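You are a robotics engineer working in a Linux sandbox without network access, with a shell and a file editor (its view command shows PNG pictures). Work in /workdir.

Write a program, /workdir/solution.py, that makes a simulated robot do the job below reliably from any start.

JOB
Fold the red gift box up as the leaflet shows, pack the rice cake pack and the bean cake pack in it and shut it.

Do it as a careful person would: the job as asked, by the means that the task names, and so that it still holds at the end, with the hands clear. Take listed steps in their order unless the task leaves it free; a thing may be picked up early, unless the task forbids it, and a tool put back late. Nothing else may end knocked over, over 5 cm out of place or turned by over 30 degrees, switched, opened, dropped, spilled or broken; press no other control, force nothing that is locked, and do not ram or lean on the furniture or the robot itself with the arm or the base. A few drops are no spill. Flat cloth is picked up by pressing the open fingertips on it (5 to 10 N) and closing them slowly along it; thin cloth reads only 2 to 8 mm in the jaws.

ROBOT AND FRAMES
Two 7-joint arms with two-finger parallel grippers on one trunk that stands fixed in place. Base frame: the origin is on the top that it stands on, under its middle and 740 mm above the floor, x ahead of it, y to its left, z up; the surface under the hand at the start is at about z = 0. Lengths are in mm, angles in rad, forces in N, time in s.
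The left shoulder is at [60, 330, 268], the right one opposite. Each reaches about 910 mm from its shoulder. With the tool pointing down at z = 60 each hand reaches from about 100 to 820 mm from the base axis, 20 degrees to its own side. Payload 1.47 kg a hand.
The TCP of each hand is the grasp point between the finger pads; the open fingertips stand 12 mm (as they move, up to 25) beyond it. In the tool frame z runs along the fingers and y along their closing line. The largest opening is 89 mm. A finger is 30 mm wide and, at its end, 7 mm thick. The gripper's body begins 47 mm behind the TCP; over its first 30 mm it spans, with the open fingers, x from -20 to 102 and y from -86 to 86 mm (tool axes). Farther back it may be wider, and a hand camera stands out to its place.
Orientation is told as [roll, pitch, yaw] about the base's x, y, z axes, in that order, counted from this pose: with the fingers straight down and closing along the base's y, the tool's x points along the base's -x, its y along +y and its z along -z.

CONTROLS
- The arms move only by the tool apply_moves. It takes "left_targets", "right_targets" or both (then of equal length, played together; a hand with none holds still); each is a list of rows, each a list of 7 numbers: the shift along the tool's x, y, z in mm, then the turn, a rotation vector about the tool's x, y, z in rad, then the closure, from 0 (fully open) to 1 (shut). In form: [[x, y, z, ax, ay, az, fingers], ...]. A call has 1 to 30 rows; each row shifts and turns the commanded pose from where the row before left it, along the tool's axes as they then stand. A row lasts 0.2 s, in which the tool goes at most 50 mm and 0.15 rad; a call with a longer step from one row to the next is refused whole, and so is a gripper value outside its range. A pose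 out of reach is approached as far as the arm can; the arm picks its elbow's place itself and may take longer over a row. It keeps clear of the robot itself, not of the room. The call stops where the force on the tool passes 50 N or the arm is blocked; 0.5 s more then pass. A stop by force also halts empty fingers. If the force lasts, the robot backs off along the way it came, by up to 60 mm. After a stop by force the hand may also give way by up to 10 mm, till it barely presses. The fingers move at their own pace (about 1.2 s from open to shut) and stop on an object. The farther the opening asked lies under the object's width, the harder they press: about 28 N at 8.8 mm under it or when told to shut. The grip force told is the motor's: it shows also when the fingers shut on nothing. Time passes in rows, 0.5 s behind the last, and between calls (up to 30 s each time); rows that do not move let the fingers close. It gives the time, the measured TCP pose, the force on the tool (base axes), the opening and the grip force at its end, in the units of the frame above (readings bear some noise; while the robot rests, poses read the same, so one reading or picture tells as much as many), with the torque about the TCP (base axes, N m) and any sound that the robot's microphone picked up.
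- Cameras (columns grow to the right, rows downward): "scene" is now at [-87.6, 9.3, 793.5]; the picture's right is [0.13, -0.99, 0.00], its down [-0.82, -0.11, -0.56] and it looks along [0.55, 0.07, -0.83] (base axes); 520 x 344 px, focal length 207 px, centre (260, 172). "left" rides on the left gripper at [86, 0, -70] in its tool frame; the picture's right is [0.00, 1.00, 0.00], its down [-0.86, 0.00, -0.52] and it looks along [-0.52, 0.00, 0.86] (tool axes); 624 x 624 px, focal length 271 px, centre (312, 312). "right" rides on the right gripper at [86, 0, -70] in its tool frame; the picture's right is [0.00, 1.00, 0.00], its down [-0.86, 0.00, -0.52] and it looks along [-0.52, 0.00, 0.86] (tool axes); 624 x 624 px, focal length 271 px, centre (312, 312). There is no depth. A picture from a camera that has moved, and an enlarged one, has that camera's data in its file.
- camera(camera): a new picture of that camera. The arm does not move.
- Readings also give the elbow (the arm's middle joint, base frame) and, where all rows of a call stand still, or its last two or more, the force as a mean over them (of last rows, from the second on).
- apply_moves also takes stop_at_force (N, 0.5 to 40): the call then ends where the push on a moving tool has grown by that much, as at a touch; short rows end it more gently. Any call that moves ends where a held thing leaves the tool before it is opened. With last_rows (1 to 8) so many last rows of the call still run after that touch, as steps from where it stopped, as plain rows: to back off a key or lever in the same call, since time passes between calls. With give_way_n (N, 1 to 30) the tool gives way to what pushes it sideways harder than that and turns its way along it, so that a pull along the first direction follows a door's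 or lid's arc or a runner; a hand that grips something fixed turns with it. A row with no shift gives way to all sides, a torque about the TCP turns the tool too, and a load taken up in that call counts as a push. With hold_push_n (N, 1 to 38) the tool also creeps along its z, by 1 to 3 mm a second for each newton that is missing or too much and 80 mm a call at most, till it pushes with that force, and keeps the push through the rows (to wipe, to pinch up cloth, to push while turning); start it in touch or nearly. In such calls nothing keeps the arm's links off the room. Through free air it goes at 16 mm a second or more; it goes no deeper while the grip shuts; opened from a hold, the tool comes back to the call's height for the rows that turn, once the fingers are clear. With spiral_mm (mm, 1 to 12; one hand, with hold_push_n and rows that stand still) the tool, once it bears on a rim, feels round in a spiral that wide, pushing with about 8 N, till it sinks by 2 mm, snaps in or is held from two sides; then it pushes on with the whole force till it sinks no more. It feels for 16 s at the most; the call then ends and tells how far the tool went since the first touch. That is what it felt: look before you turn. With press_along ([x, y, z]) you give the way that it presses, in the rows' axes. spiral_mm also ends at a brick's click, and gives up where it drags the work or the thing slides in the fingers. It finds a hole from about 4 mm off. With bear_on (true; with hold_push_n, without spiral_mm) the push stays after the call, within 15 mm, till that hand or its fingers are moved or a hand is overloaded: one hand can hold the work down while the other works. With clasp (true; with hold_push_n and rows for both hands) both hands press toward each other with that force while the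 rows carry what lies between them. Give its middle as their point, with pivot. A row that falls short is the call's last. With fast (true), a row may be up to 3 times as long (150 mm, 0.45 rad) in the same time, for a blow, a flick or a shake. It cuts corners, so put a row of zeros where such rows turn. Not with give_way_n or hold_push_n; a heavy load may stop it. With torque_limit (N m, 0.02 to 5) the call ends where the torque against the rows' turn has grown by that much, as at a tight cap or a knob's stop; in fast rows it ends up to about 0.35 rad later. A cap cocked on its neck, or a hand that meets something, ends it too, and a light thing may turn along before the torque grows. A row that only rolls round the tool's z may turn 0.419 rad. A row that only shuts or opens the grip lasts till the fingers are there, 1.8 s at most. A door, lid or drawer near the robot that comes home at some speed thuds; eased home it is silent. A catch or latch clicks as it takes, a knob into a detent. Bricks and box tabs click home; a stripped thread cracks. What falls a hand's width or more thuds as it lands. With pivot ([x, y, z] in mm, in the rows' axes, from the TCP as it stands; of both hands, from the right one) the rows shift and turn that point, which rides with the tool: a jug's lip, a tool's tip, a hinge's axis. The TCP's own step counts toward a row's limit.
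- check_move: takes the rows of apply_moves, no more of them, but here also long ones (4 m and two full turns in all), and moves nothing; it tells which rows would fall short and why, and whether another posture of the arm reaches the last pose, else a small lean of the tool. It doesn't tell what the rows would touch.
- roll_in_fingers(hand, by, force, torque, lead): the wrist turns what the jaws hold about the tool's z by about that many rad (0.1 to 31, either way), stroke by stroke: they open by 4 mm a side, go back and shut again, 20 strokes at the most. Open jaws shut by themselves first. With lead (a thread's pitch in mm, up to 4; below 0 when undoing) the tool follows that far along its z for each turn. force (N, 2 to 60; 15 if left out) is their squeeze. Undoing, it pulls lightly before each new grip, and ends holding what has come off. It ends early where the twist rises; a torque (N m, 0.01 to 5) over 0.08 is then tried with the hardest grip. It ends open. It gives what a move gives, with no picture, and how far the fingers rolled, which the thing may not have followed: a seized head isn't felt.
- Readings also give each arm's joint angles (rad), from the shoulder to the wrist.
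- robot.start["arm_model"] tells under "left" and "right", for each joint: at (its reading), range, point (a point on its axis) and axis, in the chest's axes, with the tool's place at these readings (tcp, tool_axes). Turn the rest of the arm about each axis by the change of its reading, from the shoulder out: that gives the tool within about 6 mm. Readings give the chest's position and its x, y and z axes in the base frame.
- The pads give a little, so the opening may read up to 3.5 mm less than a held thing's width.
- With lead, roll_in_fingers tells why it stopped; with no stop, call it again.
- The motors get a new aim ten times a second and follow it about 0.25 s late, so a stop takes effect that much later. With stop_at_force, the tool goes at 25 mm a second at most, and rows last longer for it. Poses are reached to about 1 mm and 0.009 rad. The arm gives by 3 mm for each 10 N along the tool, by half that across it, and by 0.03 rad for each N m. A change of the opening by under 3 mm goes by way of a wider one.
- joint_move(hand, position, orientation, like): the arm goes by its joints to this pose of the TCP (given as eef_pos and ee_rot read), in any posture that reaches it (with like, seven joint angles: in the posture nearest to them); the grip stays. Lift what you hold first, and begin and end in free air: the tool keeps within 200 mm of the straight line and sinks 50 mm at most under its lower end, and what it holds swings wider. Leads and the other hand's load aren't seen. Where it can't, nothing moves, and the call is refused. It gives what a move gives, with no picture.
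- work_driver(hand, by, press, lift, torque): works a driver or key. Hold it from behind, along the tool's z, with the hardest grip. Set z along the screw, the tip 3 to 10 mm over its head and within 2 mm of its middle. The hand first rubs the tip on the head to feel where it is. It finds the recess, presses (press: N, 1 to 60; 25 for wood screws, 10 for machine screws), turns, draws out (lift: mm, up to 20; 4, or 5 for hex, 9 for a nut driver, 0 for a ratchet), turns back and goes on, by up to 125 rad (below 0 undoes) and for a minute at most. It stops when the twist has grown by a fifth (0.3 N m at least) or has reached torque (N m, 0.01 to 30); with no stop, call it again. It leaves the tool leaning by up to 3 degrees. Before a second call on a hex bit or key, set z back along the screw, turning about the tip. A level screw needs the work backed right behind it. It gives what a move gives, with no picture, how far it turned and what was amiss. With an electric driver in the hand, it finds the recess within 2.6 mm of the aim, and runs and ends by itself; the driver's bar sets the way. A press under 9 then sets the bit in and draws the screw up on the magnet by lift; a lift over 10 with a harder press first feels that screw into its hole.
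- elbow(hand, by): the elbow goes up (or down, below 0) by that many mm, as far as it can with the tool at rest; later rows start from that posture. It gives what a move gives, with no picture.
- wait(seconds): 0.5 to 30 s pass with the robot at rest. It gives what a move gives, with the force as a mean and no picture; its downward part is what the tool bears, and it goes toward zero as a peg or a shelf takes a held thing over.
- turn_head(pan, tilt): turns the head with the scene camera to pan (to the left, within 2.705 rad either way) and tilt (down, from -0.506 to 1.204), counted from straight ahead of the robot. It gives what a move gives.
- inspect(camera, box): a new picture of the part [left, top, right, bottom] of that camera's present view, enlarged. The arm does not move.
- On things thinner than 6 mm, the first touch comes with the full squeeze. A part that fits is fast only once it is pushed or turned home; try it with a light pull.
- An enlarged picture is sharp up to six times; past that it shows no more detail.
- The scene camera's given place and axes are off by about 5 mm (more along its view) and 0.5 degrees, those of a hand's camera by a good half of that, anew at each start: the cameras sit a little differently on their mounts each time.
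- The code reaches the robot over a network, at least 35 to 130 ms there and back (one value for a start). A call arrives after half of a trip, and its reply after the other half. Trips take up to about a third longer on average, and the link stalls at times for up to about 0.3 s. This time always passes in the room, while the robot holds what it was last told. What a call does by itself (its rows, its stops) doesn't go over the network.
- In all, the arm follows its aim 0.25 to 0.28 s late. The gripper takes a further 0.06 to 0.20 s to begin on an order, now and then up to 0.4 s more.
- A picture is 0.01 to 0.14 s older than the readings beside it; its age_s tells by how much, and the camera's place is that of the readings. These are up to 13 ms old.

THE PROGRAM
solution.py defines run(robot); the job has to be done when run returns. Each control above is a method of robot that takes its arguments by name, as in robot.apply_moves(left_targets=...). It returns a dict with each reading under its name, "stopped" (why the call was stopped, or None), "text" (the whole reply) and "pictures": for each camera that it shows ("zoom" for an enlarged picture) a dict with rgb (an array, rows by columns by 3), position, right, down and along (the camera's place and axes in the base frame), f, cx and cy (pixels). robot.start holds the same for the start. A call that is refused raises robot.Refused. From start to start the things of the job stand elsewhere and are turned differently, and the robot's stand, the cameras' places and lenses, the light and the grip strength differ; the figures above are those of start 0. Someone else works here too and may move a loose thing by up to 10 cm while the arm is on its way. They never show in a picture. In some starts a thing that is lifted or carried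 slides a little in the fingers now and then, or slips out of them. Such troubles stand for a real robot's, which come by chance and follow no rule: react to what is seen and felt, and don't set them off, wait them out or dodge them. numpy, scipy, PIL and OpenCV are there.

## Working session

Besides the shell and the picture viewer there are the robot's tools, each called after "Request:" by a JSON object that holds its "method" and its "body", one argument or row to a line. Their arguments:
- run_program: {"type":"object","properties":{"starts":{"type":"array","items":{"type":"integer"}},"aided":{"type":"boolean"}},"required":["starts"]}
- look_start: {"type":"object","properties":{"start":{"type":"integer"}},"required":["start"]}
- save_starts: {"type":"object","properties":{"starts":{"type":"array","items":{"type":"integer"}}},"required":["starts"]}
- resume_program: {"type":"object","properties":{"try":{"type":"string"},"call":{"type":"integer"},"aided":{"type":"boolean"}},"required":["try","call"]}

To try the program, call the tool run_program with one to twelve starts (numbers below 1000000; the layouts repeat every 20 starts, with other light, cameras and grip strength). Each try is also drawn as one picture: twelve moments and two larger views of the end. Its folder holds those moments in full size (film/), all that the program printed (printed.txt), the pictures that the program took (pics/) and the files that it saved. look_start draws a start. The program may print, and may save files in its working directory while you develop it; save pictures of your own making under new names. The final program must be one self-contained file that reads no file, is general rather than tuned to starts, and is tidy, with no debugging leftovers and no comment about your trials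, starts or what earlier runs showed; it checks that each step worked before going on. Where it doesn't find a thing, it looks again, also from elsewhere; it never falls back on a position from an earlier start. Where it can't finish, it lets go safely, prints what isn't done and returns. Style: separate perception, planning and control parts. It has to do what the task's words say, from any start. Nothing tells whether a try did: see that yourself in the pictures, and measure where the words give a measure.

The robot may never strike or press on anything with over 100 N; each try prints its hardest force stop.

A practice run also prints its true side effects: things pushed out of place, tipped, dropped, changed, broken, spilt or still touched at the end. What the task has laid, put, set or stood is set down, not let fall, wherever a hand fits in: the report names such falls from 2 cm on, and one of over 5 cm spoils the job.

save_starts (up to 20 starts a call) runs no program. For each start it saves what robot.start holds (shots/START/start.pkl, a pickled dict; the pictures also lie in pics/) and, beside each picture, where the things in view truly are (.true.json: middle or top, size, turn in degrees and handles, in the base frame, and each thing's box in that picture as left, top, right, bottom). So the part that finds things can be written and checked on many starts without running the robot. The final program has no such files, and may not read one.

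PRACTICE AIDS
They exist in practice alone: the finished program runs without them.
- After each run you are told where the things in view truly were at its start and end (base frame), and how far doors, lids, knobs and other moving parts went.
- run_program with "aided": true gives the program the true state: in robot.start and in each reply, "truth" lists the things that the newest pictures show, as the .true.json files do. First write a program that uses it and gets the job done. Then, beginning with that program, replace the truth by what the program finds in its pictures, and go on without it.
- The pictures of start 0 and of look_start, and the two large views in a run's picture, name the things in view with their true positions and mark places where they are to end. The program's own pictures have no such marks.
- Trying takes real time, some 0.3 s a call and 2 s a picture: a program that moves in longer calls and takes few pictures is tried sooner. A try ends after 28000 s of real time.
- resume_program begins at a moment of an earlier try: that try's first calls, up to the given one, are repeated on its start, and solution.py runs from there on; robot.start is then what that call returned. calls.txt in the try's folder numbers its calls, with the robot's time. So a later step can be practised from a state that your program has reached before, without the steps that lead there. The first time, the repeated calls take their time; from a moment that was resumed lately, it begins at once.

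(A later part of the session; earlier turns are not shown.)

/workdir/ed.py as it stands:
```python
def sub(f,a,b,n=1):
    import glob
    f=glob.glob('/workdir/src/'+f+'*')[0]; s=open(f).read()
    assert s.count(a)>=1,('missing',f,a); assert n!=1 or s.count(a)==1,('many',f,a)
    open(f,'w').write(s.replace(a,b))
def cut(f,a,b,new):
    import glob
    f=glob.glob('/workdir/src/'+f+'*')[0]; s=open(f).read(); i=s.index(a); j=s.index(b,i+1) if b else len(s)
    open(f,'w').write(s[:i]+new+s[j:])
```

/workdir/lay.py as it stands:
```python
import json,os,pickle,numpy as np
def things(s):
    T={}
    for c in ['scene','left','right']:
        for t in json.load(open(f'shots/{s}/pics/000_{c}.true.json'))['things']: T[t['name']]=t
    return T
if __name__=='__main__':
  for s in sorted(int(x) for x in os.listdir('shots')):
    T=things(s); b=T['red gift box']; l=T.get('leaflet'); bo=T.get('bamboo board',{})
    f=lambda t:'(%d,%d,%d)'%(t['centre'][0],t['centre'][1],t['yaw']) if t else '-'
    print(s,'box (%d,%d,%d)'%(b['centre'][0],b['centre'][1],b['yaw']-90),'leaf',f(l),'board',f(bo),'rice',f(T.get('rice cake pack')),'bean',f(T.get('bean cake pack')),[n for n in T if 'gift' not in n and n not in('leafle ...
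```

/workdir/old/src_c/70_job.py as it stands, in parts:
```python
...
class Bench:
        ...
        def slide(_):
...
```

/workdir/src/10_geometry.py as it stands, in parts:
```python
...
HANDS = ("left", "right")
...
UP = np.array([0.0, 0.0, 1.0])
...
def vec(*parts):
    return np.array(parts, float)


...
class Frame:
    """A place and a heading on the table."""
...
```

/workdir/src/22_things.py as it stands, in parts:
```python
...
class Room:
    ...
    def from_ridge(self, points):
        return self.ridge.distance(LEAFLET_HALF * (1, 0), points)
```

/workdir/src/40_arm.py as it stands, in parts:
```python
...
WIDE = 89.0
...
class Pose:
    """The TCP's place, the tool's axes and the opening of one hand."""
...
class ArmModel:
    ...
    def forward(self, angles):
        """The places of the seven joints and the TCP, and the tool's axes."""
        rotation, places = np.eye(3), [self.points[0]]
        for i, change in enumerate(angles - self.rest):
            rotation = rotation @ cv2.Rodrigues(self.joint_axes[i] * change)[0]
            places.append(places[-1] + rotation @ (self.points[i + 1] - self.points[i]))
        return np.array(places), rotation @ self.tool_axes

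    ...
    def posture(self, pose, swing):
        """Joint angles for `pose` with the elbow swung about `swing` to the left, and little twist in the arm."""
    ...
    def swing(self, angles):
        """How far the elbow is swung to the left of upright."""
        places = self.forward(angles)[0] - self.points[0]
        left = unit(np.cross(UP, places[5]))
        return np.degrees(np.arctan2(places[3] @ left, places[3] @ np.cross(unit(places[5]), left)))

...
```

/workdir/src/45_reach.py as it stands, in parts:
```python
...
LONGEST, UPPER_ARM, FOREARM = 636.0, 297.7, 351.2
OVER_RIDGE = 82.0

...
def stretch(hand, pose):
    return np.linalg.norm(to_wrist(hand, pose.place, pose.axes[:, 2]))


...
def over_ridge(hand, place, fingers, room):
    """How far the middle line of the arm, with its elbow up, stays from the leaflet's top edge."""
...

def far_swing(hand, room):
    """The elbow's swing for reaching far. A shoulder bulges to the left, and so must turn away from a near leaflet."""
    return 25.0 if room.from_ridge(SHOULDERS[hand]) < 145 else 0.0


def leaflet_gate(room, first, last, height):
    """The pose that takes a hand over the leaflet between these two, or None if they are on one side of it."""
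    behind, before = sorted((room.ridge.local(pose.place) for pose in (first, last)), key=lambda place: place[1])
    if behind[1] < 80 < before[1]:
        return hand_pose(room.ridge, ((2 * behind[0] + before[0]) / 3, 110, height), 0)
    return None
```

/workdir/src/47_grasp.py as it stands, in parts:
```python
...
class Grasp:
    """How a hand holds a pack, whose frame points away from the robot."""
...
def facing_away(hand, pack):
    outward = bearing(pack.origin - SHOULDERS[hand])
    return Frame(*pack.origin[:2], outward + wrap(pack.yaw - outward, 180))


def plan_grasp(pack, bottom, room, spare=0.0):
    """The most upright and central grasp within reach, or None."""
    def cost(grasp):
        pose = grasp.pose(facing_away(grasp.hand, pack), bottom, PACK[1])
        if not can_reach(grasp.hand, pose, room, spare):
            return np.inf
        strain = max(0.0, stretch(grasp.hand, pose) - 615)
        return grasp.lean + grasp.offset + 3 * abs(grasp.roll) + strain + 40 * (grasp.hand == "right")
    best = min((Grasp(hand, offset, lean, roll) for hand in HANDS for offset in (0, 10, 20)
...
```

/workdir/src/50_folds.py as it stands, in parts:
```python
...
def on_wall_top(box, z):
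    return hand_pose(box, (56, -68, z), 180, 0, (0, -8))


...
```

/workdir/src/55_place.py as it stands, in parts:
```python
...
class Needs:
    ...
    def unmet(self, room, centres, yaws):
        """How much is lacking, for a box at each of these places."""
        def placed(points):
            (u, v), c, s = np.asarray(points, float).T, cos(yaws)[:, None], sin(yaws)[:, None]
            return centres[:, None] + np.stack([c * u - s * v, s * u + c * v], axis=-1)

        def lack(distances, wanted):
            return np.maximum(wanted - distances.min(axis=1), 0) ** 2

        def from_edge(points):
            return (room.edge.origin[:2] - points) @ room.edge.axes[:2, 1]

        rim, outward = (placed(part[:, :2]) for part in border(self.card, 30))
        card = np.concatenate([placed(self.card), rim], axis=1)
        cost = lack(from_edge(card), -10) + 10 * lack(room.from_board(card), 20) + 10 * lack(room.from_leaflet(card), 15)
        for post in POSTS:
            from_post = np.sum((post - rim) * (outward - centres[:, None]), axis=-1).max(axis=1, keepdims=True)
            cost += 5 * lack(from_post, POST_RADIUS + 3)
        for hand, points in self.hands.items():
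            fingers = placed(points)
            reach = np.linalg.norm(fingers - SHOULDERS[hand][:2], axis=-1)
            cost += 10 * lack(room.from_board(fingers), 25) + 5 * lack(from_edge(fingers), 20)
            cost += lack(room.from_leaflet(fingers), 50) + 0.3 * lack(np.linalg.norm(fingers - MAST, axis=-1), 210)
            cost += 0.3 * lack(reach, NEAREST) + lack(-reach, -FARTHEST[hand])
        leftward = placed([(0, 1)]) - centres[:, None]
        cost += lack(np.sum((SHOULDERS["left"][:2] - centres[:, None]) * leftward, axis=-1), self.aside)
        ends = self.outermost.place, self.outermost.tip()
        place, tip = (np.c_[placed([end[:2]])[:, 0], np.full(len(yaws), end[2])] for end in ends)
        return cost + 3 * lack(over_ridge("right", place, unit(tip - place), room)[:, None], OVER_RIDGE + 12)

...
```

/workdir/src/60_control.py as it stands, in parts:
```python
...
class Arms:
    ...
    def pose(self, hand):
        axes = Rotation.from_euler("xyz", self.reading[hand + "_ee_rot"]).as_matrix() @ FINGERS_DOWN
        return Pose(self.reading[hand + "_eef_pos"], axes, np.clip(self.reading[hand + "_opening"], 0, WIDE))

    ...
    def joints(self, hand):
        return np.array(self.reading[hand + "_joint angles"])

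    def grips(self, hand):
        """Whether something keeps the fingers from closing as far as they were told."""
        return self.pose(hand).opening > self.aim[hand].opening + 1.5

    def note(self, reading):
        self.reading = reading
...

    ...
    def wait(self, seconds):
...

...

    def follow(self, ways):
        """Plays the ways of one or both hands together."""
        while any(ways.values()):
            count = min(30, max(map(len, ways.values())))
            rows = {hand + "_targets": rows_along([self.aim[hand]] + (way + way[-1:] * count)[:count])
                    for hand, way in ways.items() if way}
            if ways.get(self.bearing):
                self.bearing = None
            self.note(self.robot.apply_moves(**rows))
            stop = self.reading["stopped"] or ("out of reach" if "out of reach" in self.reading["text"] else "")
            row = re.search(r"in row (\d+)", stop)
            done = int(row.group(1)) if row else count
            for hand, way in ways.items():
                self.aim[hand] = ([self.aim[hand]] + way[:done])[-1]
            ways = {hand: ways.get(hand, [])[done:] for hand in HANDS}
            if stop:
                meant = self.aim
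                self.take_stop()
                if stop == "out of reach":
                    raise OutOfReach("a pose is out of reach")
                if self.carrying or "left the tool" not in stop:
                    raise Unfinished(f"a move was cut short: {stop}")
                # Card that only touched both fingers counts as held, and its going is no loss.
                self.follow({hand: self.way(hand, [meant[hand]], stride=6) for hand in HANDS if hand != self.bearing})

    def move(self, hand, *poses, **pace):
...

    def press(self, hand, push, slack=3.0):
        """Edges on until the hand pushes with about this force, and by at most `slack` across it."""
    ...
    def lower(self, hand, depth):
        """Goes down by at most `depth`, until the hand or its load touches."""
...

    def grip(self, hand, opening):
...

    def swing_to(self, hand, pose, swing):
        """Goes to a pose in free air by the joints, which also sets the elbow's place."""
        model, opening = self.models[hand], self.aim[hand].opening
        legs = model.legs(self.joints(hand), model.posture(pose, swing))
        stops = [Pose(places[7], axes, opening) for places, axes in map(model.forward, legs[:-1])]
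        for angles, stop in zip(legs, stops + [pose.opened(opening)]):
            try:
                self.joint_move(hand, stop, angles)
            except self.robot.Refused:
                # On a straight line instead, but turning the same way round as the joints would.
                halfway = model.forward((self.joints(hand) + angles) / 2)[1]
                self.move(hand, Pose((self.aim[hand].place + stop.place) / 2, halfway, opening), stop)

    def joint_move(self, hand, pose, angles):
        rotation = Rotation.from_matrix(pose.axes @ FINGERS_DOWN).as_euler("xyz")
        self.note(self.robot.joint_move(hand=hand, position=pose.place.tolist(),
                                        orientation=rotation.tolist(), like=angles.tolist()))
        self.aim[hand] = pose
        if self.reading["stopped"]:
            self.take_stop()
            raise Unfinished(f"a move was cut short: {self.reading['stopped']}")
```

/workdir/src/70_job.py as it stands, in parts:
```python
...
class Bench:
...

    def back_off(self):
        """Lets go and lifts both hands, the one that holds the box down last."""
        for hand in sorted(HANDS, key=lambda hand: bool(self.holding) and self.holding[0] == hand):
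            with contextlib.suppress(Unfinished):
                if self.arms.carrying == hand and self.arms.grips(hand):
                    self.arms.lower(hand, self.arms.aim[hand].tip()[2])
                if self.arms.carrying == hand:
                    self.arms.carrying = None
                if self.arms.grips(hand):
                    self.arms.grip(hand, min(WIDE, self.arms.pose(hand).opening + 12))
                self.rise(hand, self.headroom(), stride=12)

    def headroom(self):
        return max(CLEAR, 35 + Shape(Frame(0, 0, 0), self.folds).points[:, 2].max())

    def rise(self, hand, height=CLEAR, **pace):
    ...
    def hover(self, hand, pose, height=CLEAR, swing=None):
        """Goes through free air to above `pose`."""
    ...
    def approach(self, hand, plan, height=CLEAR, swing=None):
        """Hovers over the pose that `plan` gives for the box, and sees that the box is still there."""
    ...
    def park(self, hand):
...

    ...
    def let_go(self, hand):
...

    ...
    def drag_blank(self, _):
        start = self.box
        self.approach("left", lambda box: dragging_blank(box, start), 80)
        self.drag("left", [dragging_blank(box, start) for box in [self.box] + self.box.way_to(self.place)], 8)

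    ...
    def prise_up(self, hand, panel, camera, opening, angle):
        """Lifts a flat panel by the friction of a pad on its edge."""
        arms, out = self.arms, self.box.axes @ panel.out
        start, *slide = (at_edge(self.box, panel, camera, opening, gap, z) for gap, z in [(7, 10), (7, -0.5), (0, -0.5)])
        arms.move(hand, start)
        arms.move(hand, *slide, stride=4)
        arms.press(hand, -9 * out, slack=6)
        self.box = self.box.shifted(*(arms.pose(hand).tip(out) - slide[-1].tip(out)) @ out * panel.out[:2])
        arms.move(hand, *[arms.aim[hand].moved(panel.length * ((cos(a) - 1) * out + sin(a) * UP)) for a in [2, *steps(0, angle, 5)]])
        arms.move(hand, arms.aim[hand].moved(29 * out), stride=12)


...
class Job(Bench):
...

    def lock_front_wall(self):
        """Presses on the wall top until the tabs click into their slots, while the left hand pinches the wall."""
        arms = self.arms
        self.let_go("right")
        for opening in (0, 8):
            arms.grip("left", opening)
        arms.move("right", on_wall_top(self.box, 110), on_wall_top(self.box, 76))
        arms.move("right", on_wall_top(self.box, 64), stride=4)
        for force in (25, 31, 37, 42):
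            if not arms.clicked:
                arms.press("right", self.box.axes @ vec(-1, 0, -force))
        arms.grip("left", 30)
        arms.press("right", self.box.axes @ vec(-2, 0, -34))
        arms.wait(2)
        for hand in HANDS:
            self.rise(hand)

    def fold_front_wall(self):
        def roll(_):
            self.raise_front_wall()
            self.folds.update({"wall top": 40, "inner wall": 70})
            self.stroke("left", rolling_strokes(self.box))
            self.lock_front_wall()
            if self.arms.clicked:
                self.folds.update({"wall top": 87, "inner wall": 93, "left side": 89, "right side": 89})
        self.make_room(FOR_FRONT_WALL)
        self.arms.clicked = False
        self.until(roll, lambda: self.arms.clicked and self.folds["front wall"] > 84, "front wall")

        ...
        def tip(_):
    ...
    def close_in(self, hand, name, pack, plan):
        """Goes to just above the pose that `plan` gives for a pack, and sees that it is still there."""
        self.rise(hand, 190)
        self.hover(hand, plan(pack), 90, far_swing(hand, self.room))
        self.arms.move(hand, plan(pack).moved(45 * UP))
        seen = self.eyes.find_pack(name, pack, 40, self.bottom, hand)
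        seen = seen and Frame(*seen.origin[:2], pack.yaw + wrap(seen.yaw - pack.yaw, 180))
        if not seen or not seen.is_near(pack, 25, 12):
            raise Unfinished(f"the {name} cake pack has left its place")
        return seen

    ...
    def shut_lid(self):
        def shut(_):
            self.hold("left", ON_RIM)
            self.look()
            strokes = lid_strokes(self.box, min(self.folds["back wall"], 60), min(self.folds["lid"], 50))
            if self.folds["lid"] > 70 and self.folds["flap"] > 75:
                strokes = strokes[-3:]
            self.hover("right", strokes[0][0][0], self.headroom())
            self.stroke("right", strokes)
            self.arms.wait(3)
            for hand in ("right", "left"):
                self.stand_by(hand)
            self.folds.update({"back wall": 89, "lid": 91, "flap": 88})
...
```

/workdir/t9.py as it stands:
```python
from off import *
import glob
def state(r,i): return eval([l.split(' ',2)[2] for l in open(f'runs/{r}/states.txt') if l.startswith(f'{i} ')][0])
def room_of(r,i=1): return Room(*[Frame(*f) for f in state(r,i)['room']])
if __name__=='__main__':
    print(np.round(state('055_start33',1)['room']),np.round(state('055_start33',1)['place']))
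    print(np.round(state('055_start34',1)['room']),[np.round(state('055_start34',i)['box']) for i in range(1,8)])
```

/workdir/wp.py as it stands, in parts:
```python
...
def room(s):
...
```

```bash
cd /workdir && python3 - <<'E'
from ed import *
cut('70','    def lock_front_wall','    def fold_front_wall','''    def lock_front_wall(self):
        """Presses on the wall top until the tabs click in. The left hand keeps them over their slots, but must let them slide."""
        arms = self.arms
        self.let_go("right")
        arms.grip("left", 0)
        arms.move("right", on_wall_top(self.box, 110), on_wall_top(self.box, 76))
        arms.move("right", on_wall_top(self.box, 64), stride=4)
        for opening, force in ((8, 25), (8, 31), (11, 31), (5, 31), (9.5, 35)):
            if not arms.clicked:
                arms.grip("left", opening)
                arms.press("right", self.box.axes @ vec(-1, 0, -force))
        arms.grip("left", 30)
        arms.press("right", self.box.axes @ vec(-2, 0, -34))
        arms.wait(2)
        for hand in HANDS:
            self.rise(hand)

''')
cut('70','    def back_off','    def headroom','''    def back_off(self):
        """Sets down what is carried, lets go and lifts both hands, the one that holds the box down last."""
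        arms = self.arms
        for hand in sorted(HANDS, key=lambda hand: bool(self.holding) and self.holding[0] == hand):
            with contextlib.suppress(Unfinished):
                if arms.carrying == hand:
                    arms.carrying = None
                    if arms.grips(hand):
                        arms.lower(hand, arms.aim[hand].tip()[2])
                if arms.grips(hand) or 2 < arms.pose(hand).opening < 25:
                    arms.grip(hand, np.clip(arms.pose(hand).opening + 12, 30, WIDE))
                self.rise(hand, self.headroom(), stride=12)

''')
sub('70','''        start = self.box
        self.approach("left", lambda box: dragging_blank''','''        start = self.box
        self.park("right")
        self.approach("left", lambda box: dragging_blank''')
sub('70','arms.press(hand, -9 * out, slack=6)','arms.press(hand, -9.5 * out - 1.5 * UP, slack=6)')
sub('45','return 25.0 if','return 13.0 if')
sub('47','''        strain = max(0.0, stretch(grasp.hand, pose) - 615)
''','''        clearance = over_ridge(grasp.hand, pose.place, pose.axes[:, 2], room)
        strain = max(0.0, stretch(grasp.hand, pose) - 615) + 3 * max(0.0, OVER_RIDGE + 18 - clearance)
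''')
sub('70','''            self.hover("right", strokes[0][0][0], self.headroom())
''','''            first = strokes[0][0][0]
            # The camera swings round where the left arm is out of its way.
            self.hover("right", Pose(self.arms.aim["right"].place, first.axes, first.opening))
            self.hover("right", first, self.headroom())
''')
sub('60','''    def follow(self, ways):
        """Plays the ways of one or both hands together."""''','''    def follow(self, ways, **guard):
        """Plays the ways of one or both hands together."""''')
sub('60','self.note(self.robot.apply_moves(**rows))','self.note(self.robot.apply_moves(**rows, **guard))')
cut('60','                # On a straight line','    def joint_move','''                # On a straight line instead, feeling the way, and turning the same way round as the joints would.
                halfway = model.forward((self.joints(hand) + angles) / 2)[1]
                way = self.way(hand, [Pose((self.aim[hand].place + stop.place) / 2, halfway, opening), stop])
                self.follow({hand: way}, stop_at_force=8)

''')
E
export OMP_NUM_THREADS=1 OPENBLAS_NUM_THREADS=1; python3 wp.py | cut -d'|' -f1,9,10 | tr '\n' ' '; cat > t10.py <<'E'
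from t9 import *
from wp import room
R=room(14)
for p in (Frame(738,-263,-141),Frame(801,-340,-141)):
  for g in (Grasp('right',20,35,0),Grasp('right',20,40,0),Grasp('right',20,40,7),Grasp('right',20,40,-7),Grasp('right',30,40,0),plan_grasp(p,8,R)):
    q=g.pose(facing_away('right',p),8,72); o=[]
    for sw in(0,13,25):
        a=M['right'].posture(q,sw); P=M['right'].forward(a)[0]; pts=np.linspace(P[0],P[3],30)
        o.append('e%d J%d c%d'%(M['right'].swing(a),np.degrees(a[0]),np.hypot(R.from_ridge(pts),pts[:,2]-265).min()))
    print(g.offset,g.lean,g.roll,int(over_ridge('right',q.place,q.axes[:,2],R)),*o,sep=' | ')
E
python3 t10.py
```

```text
0|l0,0,0|l0,0,0 1|l0,0,0|l0,0,0 2|l0,10,0|l0,15,0 3|l0,15,0|l0,0,0 4|l0,0,0|l0,0,0 5|l0,0,0|l0,0,0 6|l0,35,0|l0,20,0 7|l0,0,0|l0,10,0 8|tow|tow 9|l0,0,0|l0,0,0 10|l0,15,0|l0,10,0 11|l0,0,0|l0,0,0 12|l0,10,0|l0,10,0 14|r0,25,0|r20,35,0 15|l0,35,0|l0,15,0 16|l0,0,0|l0,0,0 17|l0,0,0|l0,0,0 18|l0,0,0|l0,0,0 19|l0,20,0|l0,20,0 2.472867488861084 46.260068635922046 26 20 | 35 | 0 | 92 | e-6 J-6 c93 | e4 J8 c87 | e15 J20 c80
20 | 40 | 0 | 92 | e-7 J-7 c94 | e4 J7 c88 | e15 J20 c81
20 | 40 | 7 | 91 | e-7 J-5 c93 | e3 J9 c88 | e14 J23 c82
20 | 40 | -7 | 92 | e-6 J-9 c94 | e5 J4 c88 | e16 J17 c80
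30 | 40 | 0 | 93 | e-6 J-8 c95 | e4 J6 c89 | e15 J20 c83
0 | 25 | 0 | 85 | e-3 J-1 c86 | e6 J10 c80 | e16 J21 c74
20 | 35 | 0 | 82 | e-6 J-12 c84 | e4 J-2 c77 | e15 J6 c70
20 | 40 | 0 | 83 | e-7 J-14 c86 | e3 J-3 c78 | e14 J6 c71
20 | 40 | 7 | 84 | e-8 J-12 c87 | e3 J-1 c80 | e14 J9 c73
20 | 40 | -7 | 81 | e-6 J-15 c83 | e4 J-5 c76 | e15 J3 c68
30 | 40 | 0 | 86 | e-7 J-14 c88 | e4 J-3 c81 | e15 J6 c73
20 | 35 | 0 | 82 | e-6 J-12 c84 | e4 J-2 c77 | e15 J6 c70
```

```bash
cd /workdir && python3 - <<'E'
from ed import *
cut('45','def far_swing','def leaflet_gate','')
sub('70','self.hover(hand, plan(pack), 90, far_swing(hand, self.room))','self.hover(hand, plan(pack), 90, swing=0)')
sub('45','OVER_RIDGE = 82.0','OVER_RIDGE, WELL_OVER_RIDGE = 75.0, 94.0')
sub('47','3 * max(0.0, OVER_RIDGE + 18 - clearance)','3 * max(0.0, WELL_OVER_RIDGE - clearance)')
sub('55','OVER_RIDGE + 12','WELL_OVER_RIDGE')
E
cat src/30_pictures.py src/32_seebox.py src/34_seeroom.py src/36_eyes.py
```

```text
# ======================================================================================
# Perception: pictures
# ======================================================================================

CAMERAS = ("scene", *HANDS)
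MOUNT_ERROR = vec(4, 4, 8, 0.4, 0.4, 0.4)


class Picture:
    """A picture and its camera. `error` is that of the camera's mount: a shift and a turn in its own axes."""

    def __init__(self, camera, data, error):
        self.camera, self.rgb = camera, cv2.GaussianBlur(np.float32(data["rgb"]), (0, 0), 0.6)
        self.told = np.array(data["position"]), np.array([data["right"], data["down"], data["along"]]).T
        self.focal, self.centre = data["f"], vec(data["cx"], data["cy"]) - 0.5
        self.red = self.balance(0, 1)
        self.correct(error)

    def balance(self, first, second):
        """How far one colour channel outweighs another, whatever the brightness."""
        return (self.rgb[..., first] - self.rgb[..., second]) / (self.rgb[..., first] + self.rgb[..., second] + 15)

    def correct(self, error):
        place, axes = self.told
        self.eye, self.axes = place + axes @ error[:3], axes @ cv2.Rodrigues(np.radians(error[3:]))[0]

    def pixels(self, points):
        seen = (points - self.eye) @ self.axes
        return self.centre + self.focal * seen[..., :2] / np.maximum(seen[..., 2:], 0.01)

    def sample(self, image, points):
        """The image's values where it shows this table of points; nan outside it."""
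        pixels = np.float32(np.clip(self.pixels(points), -9, 9999))
        return cv2.remap(image, pixels, None, cv2.INTER_LINEAR, borderValue=(np.nan,) * 3)

    def across(self, points, along, outward):
        """The directions at right angles to these edges and to the view, on their outer side."""
        across = unit(np.cross(points - self.eye, along))
        return across * np.where(np.sum(across * outward, axis=1) < 0, -1, 1)[:, None]


def search(score, start, reach, swing, step):
    """The frame with the best score within `reach` and `swing` of `start`, and that score.

    score(place) gives one value for each frame, where place(points) puts points into all of them.
    step: the first grid's spacing, in mm and in degrees.
    """
    def scores(frames):
        c, s = cos(frames[:, 2:]), sin(frames[:, 2:])
        return score(lambda p: np.stack([frames[:, :1] + c * p[:, 0] - s * p[:, 1],
                                         frames[:, 1:2] + s * p[:, 0] + c * p[:, 1], 0 * c + p[:, 2]], axis=-1))

    def grid(counts):
        return np.stack(np.meshgrid(*[np.arange(-n, n + 1) for n in counts]), axis=-1).reshape(-1, 3)
    spacing = vec(step[0], step[0], step[1])
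    frames = vec(*start.origin[:2], start.yaw) + grid(np.round(vec(*np.broadcast_to(reach, 2), swing) / spacing)) * spacing @ start.axes.T
    for keep in (40, 20, 10, 5, 1):
        values = np.concatenate([scores(part) for part in np.array_split(frames, len(frames) // 2000 + 1)])
        best = frames[np.argsort(-values)[:keep]]
        spacing = spacing / 2
        frames = np.unique((best[:, None] + grid((1, 1, 1)) * spacing).reshape(-1, 3), axis=0)
    return Frame(*best[0]), values.max()


def contrast(picture, image, place, inner, outer):
    """By how much the image is higher at the inner points than at the outer ones."""
    return np.nan_to_num(picture.sample(image, place(inner)) - picture.sample(image, place(outer))).mean(axis=1)


def ramp(values, low, high):
    return np.clip((values - low) / (high - low), 0, 1)


# ======================================================================================
# Perception: the box
# ======================================================================================

class Blank:
    """A map of the flat blank's panels, and points along their borders."""

    def __init__(self):
        self.map = np.full((1280, 2080), -1, np.int16)
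        for number, panel in enumerate(PANELS.values()):
            cv2.fillPoly(self.map, [self.cells(panel.outline)], number)
        borders = [border(panel.outline, 6) for panel in PANELS.values()]
        self.panel = np.concatenate([np.full(len(points), number) for number, (points, _) in enumerate(borders)])
        self.points, self.outward = (np.concatenate(parts) for parts in zip(*borders))
        self.points += CARD / 2 * UP
        self.cut = self.panel_at(self.points + self.outward) < 0

    def cells(self, points):
        return np.int32(np.clip(np.round(4 * (points[:, :2] + (310, 160))), 0, (2079, 1279)))

    def panel_at(self, points):
        column, row = self.cells(points).T
        return self.map[row, column]


BLANK = Blank()


class Shape:
    """The box in the room, with its panels at these folds."""

    def __init__(self, box, folds):
        placed = placements(folds)
        self.axes = box.axes @ np.array([placed[name][0] for name in PANELS])
        self.origins = box.world([placed[name][1] for name in PANELS])
        self.points = self.origins[BLANK.panel] + np.einsum("nij,nj->ni", self.axes[BLANK.panel], BLANK.points)

    def first_hit(self, eye, points):
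        """At which share of the way from the eye to each border point another panel is met."""
        nearest = np.full(len(points), np.inf)
        for number, (axes, origin) in enumerate(zip(self.axes, self.origins)):
            start, ways = (eye - origin) @ axes, (points - eye) @ axes
            for face in (0, CARD):
                share = (face - start[2]) / (ways[:, 2] + 1e-9)
                met = (BLANK.panel_at(start + share[:, None] * ways) == number) & (BLANK.panel != number) & (share > 0)
                nearest[met] = np.minimum(nearest, share)[met]
        return nearest


class Edges:
    """The borders of a shape that a picture should show: as the end of the red, or as a pale cut within it."""

    def __init__(self, picture, shape):
        points, axes = shape.points, shape.axes[BLANK.panel]
        outward, normal = np.einsum("nij,nj->ni", axes, BLANK.outward), axes[:, :, 2]
        across = picture.across(points, np.cross(outward, normal), outward)
        view = picture.eye - points
        face_end = CARD / 2 * np.sum(normal * across, axis=1) * np.sign(np.sum(normal * view, axis=1))
        within = np.isfinite(shape.first_hit(picture.eye, points + 4.5 * across))
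        pixels = picture.pixels(points)
        shown = ((shape.first_hit(picture.eye, points + 2.2 * np.where(BLANK.cut[:, None], 0, across)) > 1)
                 & (~within | BLANK.cut & (face_end < -0.8)) & np.all((pixels > 0) & (pixels < picture.red.shape[::-1]), axis=1))
        self.picture, self.shown = picture, np.flatnonzero(shown)
        self.points, self.across, self.within = points[shown], across[shown], within[shown]
        self.offset = np.where(within, 0, np.where(BLANK.cut, face_end, CARD / 2))[shown]
        # Points that fall together in the picture share one vote.
        apart = 2 * (1 - unit(view[shown]) @ unit(view[shown]).T) * np.sum(view[shown] ** 2, axis=1)
        self.weight = 1.5 / np.exp(-apart / 5.0 ** 2).sum(axis=0)

    def match(self, reach):
        """How far from each point, within `reach`, the picture shows its edge, and how clearly (0 to 1)."""
        shifts = np.arange(-reach - 4, reach + 4.1, 0.5)
        red = self.picture.sample(self.picture.red, self.points[:, None] + (self.offset[:, None] + shifts)[..., None] * self.across[:, None])
        step = (red[:, 4:-12] - red[:, 12:-4]) * ramp(red[:, 2:-14], 0.15, 0.3) / 0.3
        line = (np.minimum(red[:, :-16], red[:, 16:]) - red[:, 8:-8]) / 0.12
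        clear = np.nan_to_num(np.where(self.within[:, None], line, step))
        shifts = shifts[8:-8]
        peak = np.argmax(np.tanh(clear) * (1 - 0.5 * (shifts / reach) ** 2), axis=1)
        near = np.maximum(clear, 0) * (np.abs(shifts - shifts[peak][:, None]) < 2.6)
        top = np.maximum(near - 0.7 * near.max(axis=1, keepdims=True), 0) + 1e-9
        return top @ shifts / top.sum(axis=1), ramp(near.max(axis=1), 0.3, 0.8)


def agreement(pictures, box, folds, reach=2.0):
    """How many border points the pictures show where they should be, and how many they should show."""
    shape, found, due = Shape(box, folds), 0.0, 1e-9
    for edges in (Edges(picture, shape) for picture in pictures):
        if len(edges.points):
            shift, clear = edges.match(reach + 1)
            found, due = found + edges.weight @ (clear * np.exp(-(shift / reach) ** 2)), due + edges.weight.sum()
    return found, due


def fit_edges(pictures, apply, doubt, reaches):
    """Fits corrections to the pictures' edges. apply(corrections) gives the shape; doubt: their likely size."""
    values = np.zeros(len(doubt))
    for reach in reaches:
        shape, matches = apply(values * doubt), []
        for edges in (Edges(picture, shape) for picture in pictures):
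            if len(edges.points):
                shift, clear = edges.match(reach)
                seen = edges.picture.pixels(edges.points + shift[:, None] * edges.across)
                per_mm = edges.picture.pixels(edges.points + (shift[:, None] + 1) * edges.across) - seen
                scale = unit(per_mm) / np.hypot(0.7, 0.7 * np.linalg.norm(per_mm, axis=1))[:, None]
                matches.append((edges, seen, scale, clear * edges.weight))
        if not matches:
            break

        def misses(trial):
            points = apply(trial * doubt).points
            return np.concatenate([np.sum((edges.picture.pixels(points[edges.shown]) - seen) * scale, axis=1)
                                   for edges, seen, scale, _ in matches])
        miss, trust = misses(values), np.concatenate([match[3] for match in matches])
        slopes = np.array([misses(values + 0.001 * change) - miss for change in np.eye(len(doubt))]).T / 0.001
        change = np.zeros(len(doubt))
        for width in np.geomspace(reach / 2, reach / 6, 8):
            weighted = slopes.T * trust / (1 + ((miss + slopes @ change) / width) ** 2)
            change = -np.linalg.solve(weighted @ slopes + np.eye(len(doubt)), weighted @ miss + values)
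        values = values + change
    return values * doubt


def fit_box(pictures, errors, unsure, box, folds, loose, reaches=(12, 8, 5, 3, 3)):
    """The box's place, its folds and the errors of the cameras' mounts that suit the pictures.

    unsure: the share of the usual error that is still unknown of each mount. loose: by how much each fold may be off.
    """
    def state(values):
        return (box.shifted(*values[:3]), {**folds, **{name: folds[name] + by for name, by in zip(loose, values[21:])}},
                {camera: errors[camera] + by for camera, by in zip(CAMERAS, values[3:21].reshape(3, 6))})

    def apply(values):
        *shape, mounts = state(values)
        for picture in pictures:
            picture.correct(mounts[picture.camera])
        return Shape(*shape)
    doubt = np.concatenate([(10, 10, 5), *[unsure[camera] * MOUNT_ERROR for camera in CAMERAS], list(loose.values())])
    values = fit_edges(pictures, apply, doubt, reaches)
    apply(0 * values)
    return state(values)


def search_box(pictures, box, folds, reach, swing, start=None):
    """Where a red shape like the box's stands out best, within `reach` and `swing` of it or of `start`."""
    shape, templates = Shape(box, folds), []
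    for edges in (Edges(picture, shape) for picture in pictures):
        points, across = edges.points[~edges.within][::3], edges.across[~edges.within][::3]
        depth = np.resize((5, 10, 16), len(points))[:, None]
        if len(points):
            templates.append((edges.picture, ramp(edges.picture.red, 0.1, 0.4),
                              box.local(points - depth * across), box.local(points + depth * across)))
    return search(lambda place: sum(contrast(picture, red, place, inner, outer) for picture, red, inner, outer in templates),
                  start or box, reach, swing, (16, 6))[0] if templates else box


def likely_folds(pictures, box, folds, names):
    """The folds as expected, and those other angles of the named panels that the pictures bear out best."""
    angles = {1: np.linspace(0, 168, 22), 2: np.linspace(0, 90, 10), 3: np.linspace(0, 90, 5)}[len(names)]
    guesses = [{**folds, **dict(zip(names, choice))} for choice in itertools.product(angles, repeat=len(names))]
    return [folds] + sorted(guesses, key=lambda guess: -merit(pictures, box, guess, 6))[:2]


def share_seen(pictures, box, folds, reach=2.0):
    return np.divide(*agreement(pictures, box, folds, reach))


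def merit(pictures, box, folds, reach=2.0):
    found, due = agreement(pictures, box, folds, reach)
    return found - 0.3 * due


# ======================================================================================
# Perception: the other things
# ======================================================================================

def rings(half, z, depths, spacing=12):
    """Pairs of points inside and outside a level rectangle's border."""
    points, outward = border(rectangle(half), spacing)
    depth = np.resize(depths, len(points))[:, None]
    return points - depth * outward + z * UP, points + depth * outward + z * UP


def beside_box(picture, image, box):
    """The image's value on the bare table round the flat blank."""
    return np.nanmedian(picture.sample(image, box.world(rings(vec(200, 150), 0, (15, 25))[1])[None]))


def see_leaflet(picture, box):
    """The leaflet, by its pale face with red drawings, and how sure that is."""
    def on_face(points):
        return LEAFLET_TOP + points[:, :1] * U + (points[:, 1:2] + slope / 2) * unit(down)

    def score(place):
        return contrast(picture, pale, place, inner, outer) + np.minimum(np.nan_to_num(picture.sample(red, place(drawings))).mean(axis=1), 0.2)
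    down = LEAFLET_HALF[1] * V - LEAFLET_TOP
    slope = np.linalg.norm(down)
    inner, outer = map(on_face, rings(vec(LEAFLET_HALF[0], slope / 2), 0, (7, 14, 28), 20))
    drawings = on_face(np.concatenate(rings(vec(120, 70), 0, (10, 40), 40)))
    light = np.log(picture.rgb[..., 1] + 10)
    pale, red = ramp(light - beside_box(picture, light, box), -0.1, 0.6), ramp(picture.red, 0.08, 0.2)
    return search(score, box.shifted(-40, -320), 200, 48, (20, 6))


def see_table_edge(picture, box, leaflet):
    """The table's left edge, beyond which the floor is warmer in colour."""
    warm = picture.balance(0, 2)
    beyond = ramp(warm - beside_box(picture, warm, box), 0.03, 0.09)
    along, depth = np.linspace(-350, 500, 120), np.resize((6, 12, 24, 40), 120)
    outer, inner = np.c_[along, depth, 0 * along], np.c_[along, -depth, 0 * along]
    start = Frame(*box.origin[:2], leaflet.yaw).shifted(0, 280)
    return search(lambda place: contrast(picture, beyond, place, outer, inner), start, (0, 170), 30, (10, 2))


def see_board(picture, near, reach):
    """The wooden board, and how sure that is."""
    wood = ramp(np.minimum(picture.balance(1, 2), picture.balance(0, 2)), 0.05, 0.2)
    inner, outer = rings(BOARD_HALF, BOARD_TOP, (8, 16, 28))
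    return search(lambda place: contrast(picture, wood, place, inner, outer), near, reach, 90, (18, 12))


def see_room(picture, box):
    """The things round the flat box, or None."""
    leaflet, leaflet_sure = see_leaflet(picture, box)
    edge, edge_sure = see_table_edge(picture, box, leaflet)
    board, board_sure = see_board(picture, Frame(*box.origin[:2], edge.yaw).shifted(400, -60), (250, 300))
    return Room(leaflet, board, edge) if min(leaflet_sure, edge_sure, board_sure) > 0.25 else None


def see_pack(picture, name, near, reach, bottom):
    """A pack that lies at height `bottom`, by its colour round a pale label, and how sure that is."""
    def mean(image, points):
        return np.nan_to_num(picture.sample(image, points)).mean(axis=1)

    def likeness(place):
        coloured = np.minimum(2 * mean(colour, place(rim)), 1) - mean(colour, place(around))
        return coloured * (0.3 + np.clip(contrast(picture, light, place, label, around), 0, 0.7))

    def fit(place):
        steps_in_colour = picture.sample(picture.rgb, place(outline - 2 * across)) - picture.sample(picture.rgb, place(outline + 2 * across))
        return likeness(place) * 0.3 + np.nan_to_num(np.tanh(np.linalg.norm(steps_in_colour, axis=-1) / 70)).mean(axis=1)
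    half, top = PACK[:2] / 2, bottom + PACK[2]
    colour = ramp(picture.balance(1, 0), 0.12, 0.25) if name == "bean" else ramp(np.minimum(picture.balance(1, 2), picture.balance(0, 2)), 0.36, 0.5)
    light = np.log(picture.rgb[..., 2] + 60)
    label, around = rings(half, top, 16, 8)[0] * (0.8, 1, 1), rings(half + 4, (bottom + top) / 2, 16, 8)[1]
    label = np.resize(label, around.shape)
    rim = np.concatenate([rings(half, top, 3, 8)[0], rings(half, top - 9, 0, 8)[0]])
    pack, sure = search(likeness, near, reach, 90, (8, 12))
    corners = np.concatenate([np.c_[rectangle(half), np.full(4, z)] for z in (bottom, top)])
    hull = corners[cv2.convexHull(np.float32(picture.pixels(pack.world(corners))), returnPoints=False)[:, 0]]
    sides = [(a + share * (b - a), b - a) for a, b in zip(hull, np.roll(hull, 1, axis=0)) for share in steps(0, 1, 5 / np.linalg.norm(b - a))]
    outline, along = map(np.array, zip(*sides))
    across = picture.across(pack.world(outline), along @ pack.axes.T, (outline - corners.mean(axis=0)) @ pack.axes.T) @ pack.axes
    return search(fit, pack, 8, 9, (2, 3))[0], sure


# ======================================================================================
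# Perception: looking
# ======================================================================================

class Eyes:
    """Takes the pictures, and knows how the cameras sit on their mounts."""

    def __init__(self, robot):
        self.robot, self.scene = robot, None
        self.errors = {camera: np.zeros(6) for camera in CAMERAS}
        self.unsure = {"scene": 1.0, "left": 0.6, "right": 0.6}

    def take(self, camera):
        return Picture(camera, self.robot.camera(camera=camera)["pictures"][camera], self.errors[camera])

    def close_up(self, points, margin):
        """An enlarged scene picture of these points and `margin` round them."""
        self.scene.correct(self.errors["scene"])
        size = np.array(self.scene.red.shape[::-1])
        pixels = self.scene.pixels((points[:, None] + np.c_[rectangle(vec(margin, margin)), np.zeros(4)]).reshape(-1, 3))
        low = np.clip(pixels.min(axis=0), 0, size - 60)
        high = np.clip(pixels.max(axis=0), low + 50, size)
        zoom = self.robot.inspect(camera="scene", box=[int(bound) for bound in (*low, *high)])["pictures"]["zoom"]
        return Picture("scene", zoom, self.errors["scene"])

    def glances(self):
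        """Scene pictures: first as the head stands, then with it turned."""
        for pan in (None, 0.2, -0.3, 0.6):
            if pan is not None:
                self.robot.turn_head(pan=pan, tilt=0.95)
            self.scene = self.take("scene")
            yield self.scene

    def find_blank(self):
        """The flat box, from a view that shows the other things too."""
        for scene in self.glances():
            box = search_box([scene], Frame(380, 100, 0), FLAT, (260, 340), 72)
            close = [self.close_up(Shape(box, FLAT).points, 20)]
            box = fit_box(close, self.errors, dict.fromkeys(CAMERAS, 0.01), box, FLAT, {})[0]
            if share_seen(close, box, FLAT, 4) > 0.4 and see_room(scene, box):
                return box
        raise Unfinished("the flat box, the leaflet and the board were not all found")

    def find_room(self, blank):
        """The other things, from the view in which the flat box was found at `blank`."""
        self.scene.correct(self.errors["scene"])
        room = see_room(self.scene, blank)
        if not room:
            raise Unfinished("the leaflet and the board were not found")
        return room

    def calibrate(self, pictures, box):
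        """Learns the mounts from pictures of the flat box. False if they do not all show it in one place."""
        box, _, errors = fit_box(pictures, self.errors, self.unsure, box, FLAT, {}, (20, 12, 8, 5, 3, 3))
        for picture in pictures:
            picture.correct(errors[picture.camera])
        if min(share_seen([picture], box, FLAT) for picture in pictures) < 0.45:
            return False
        self.errors = errors
        self.unsure.update({picture.camera: 0.1 for picture in pictures})
        return True

    def find_box(self, box, folds, changed=(), reach=112):
        """The box's place and the angles of the changed panels, or None."""
        pictures = [self.close_up(Shape(box, folds).points, 25 + 0.9 * (reach - 112))] + [self.take(hand) for hand in HANDS]
        loose = {name: 15 if name in changed else 3 if abs(angle) > 5 else 0.5 for name, angle in folds.items()}
        found = search_box(pictures, box, folds, reach, reach / 4)
        places = [box] if box.is_near(found, 7, 3) else [box, found]
        fits = [(fit_box(pictures, self.errors, self.unsure, place, guess, loose)[:2], guess is folds)
                for place in places for guess in (likely_folds(pictures, place, folds, changed) if changed else [folds])]
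        box, seen = max(fits, key=lambda fit: merit(pictures, *fit[0]) + 10 * fit[1])[0]
        if share_seen(pictures, box, seen) < 0.33:
            return None
        return box, {**folds, **{name: seen[name] for name in changed}}

    def find_board(self, near):
        board, sure = see_board(self.close_up(near.origin[None], 230), near, 108)
        return board if sure > 0.45 else None

    def find_pack(self, name, near, reach, bottom, hand=None):
        """A pack within `reach` of `near`, or None. bottom(pack): the height of what it would lie on."""
        picture = self.take(hand) if hand else self.close_up(near.origin[None], reach + 40)
        pack, sure = see_pack(picture, name, near, reach, bottom(near))
        if bottom(pack) != bottom(near):
            pack, sure = see_pack(picture, name, pack, 32, bottom(pack))
        return pack if sure > 0.12 else None
```

```bash
cd /workdir && ls && wc -l src/*
```

```text
build.py
dev9.sh
e1.py
ed.py
exp
fw.py
fw2.py
lay.py
lg
lg.sh
mont.py
off.py
old
pics
runs
shots
solution.py
src
start0
summ.py
t.py
t10.py
t2.py
t3.py
t9.py
v
wp.py
  124 src/10_geometry.py
   69 src/20_box.py
   26 src/22_things.py
   73 src/30_pictures.py
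  171 src/32_seebox.py
   84 src/34_seeroom.py
   88 src/36_eyes.py
  112 src/40_arm.py
   48 src/45_reach.py
   80 src/47_grasp.py
  185 src/50_folds.py
   79 src/55_place.py
  146 src/60_control.py
  468 src/70_job.py
   12 src/90_run.py
   97 src/dev.py
 1862 total
```

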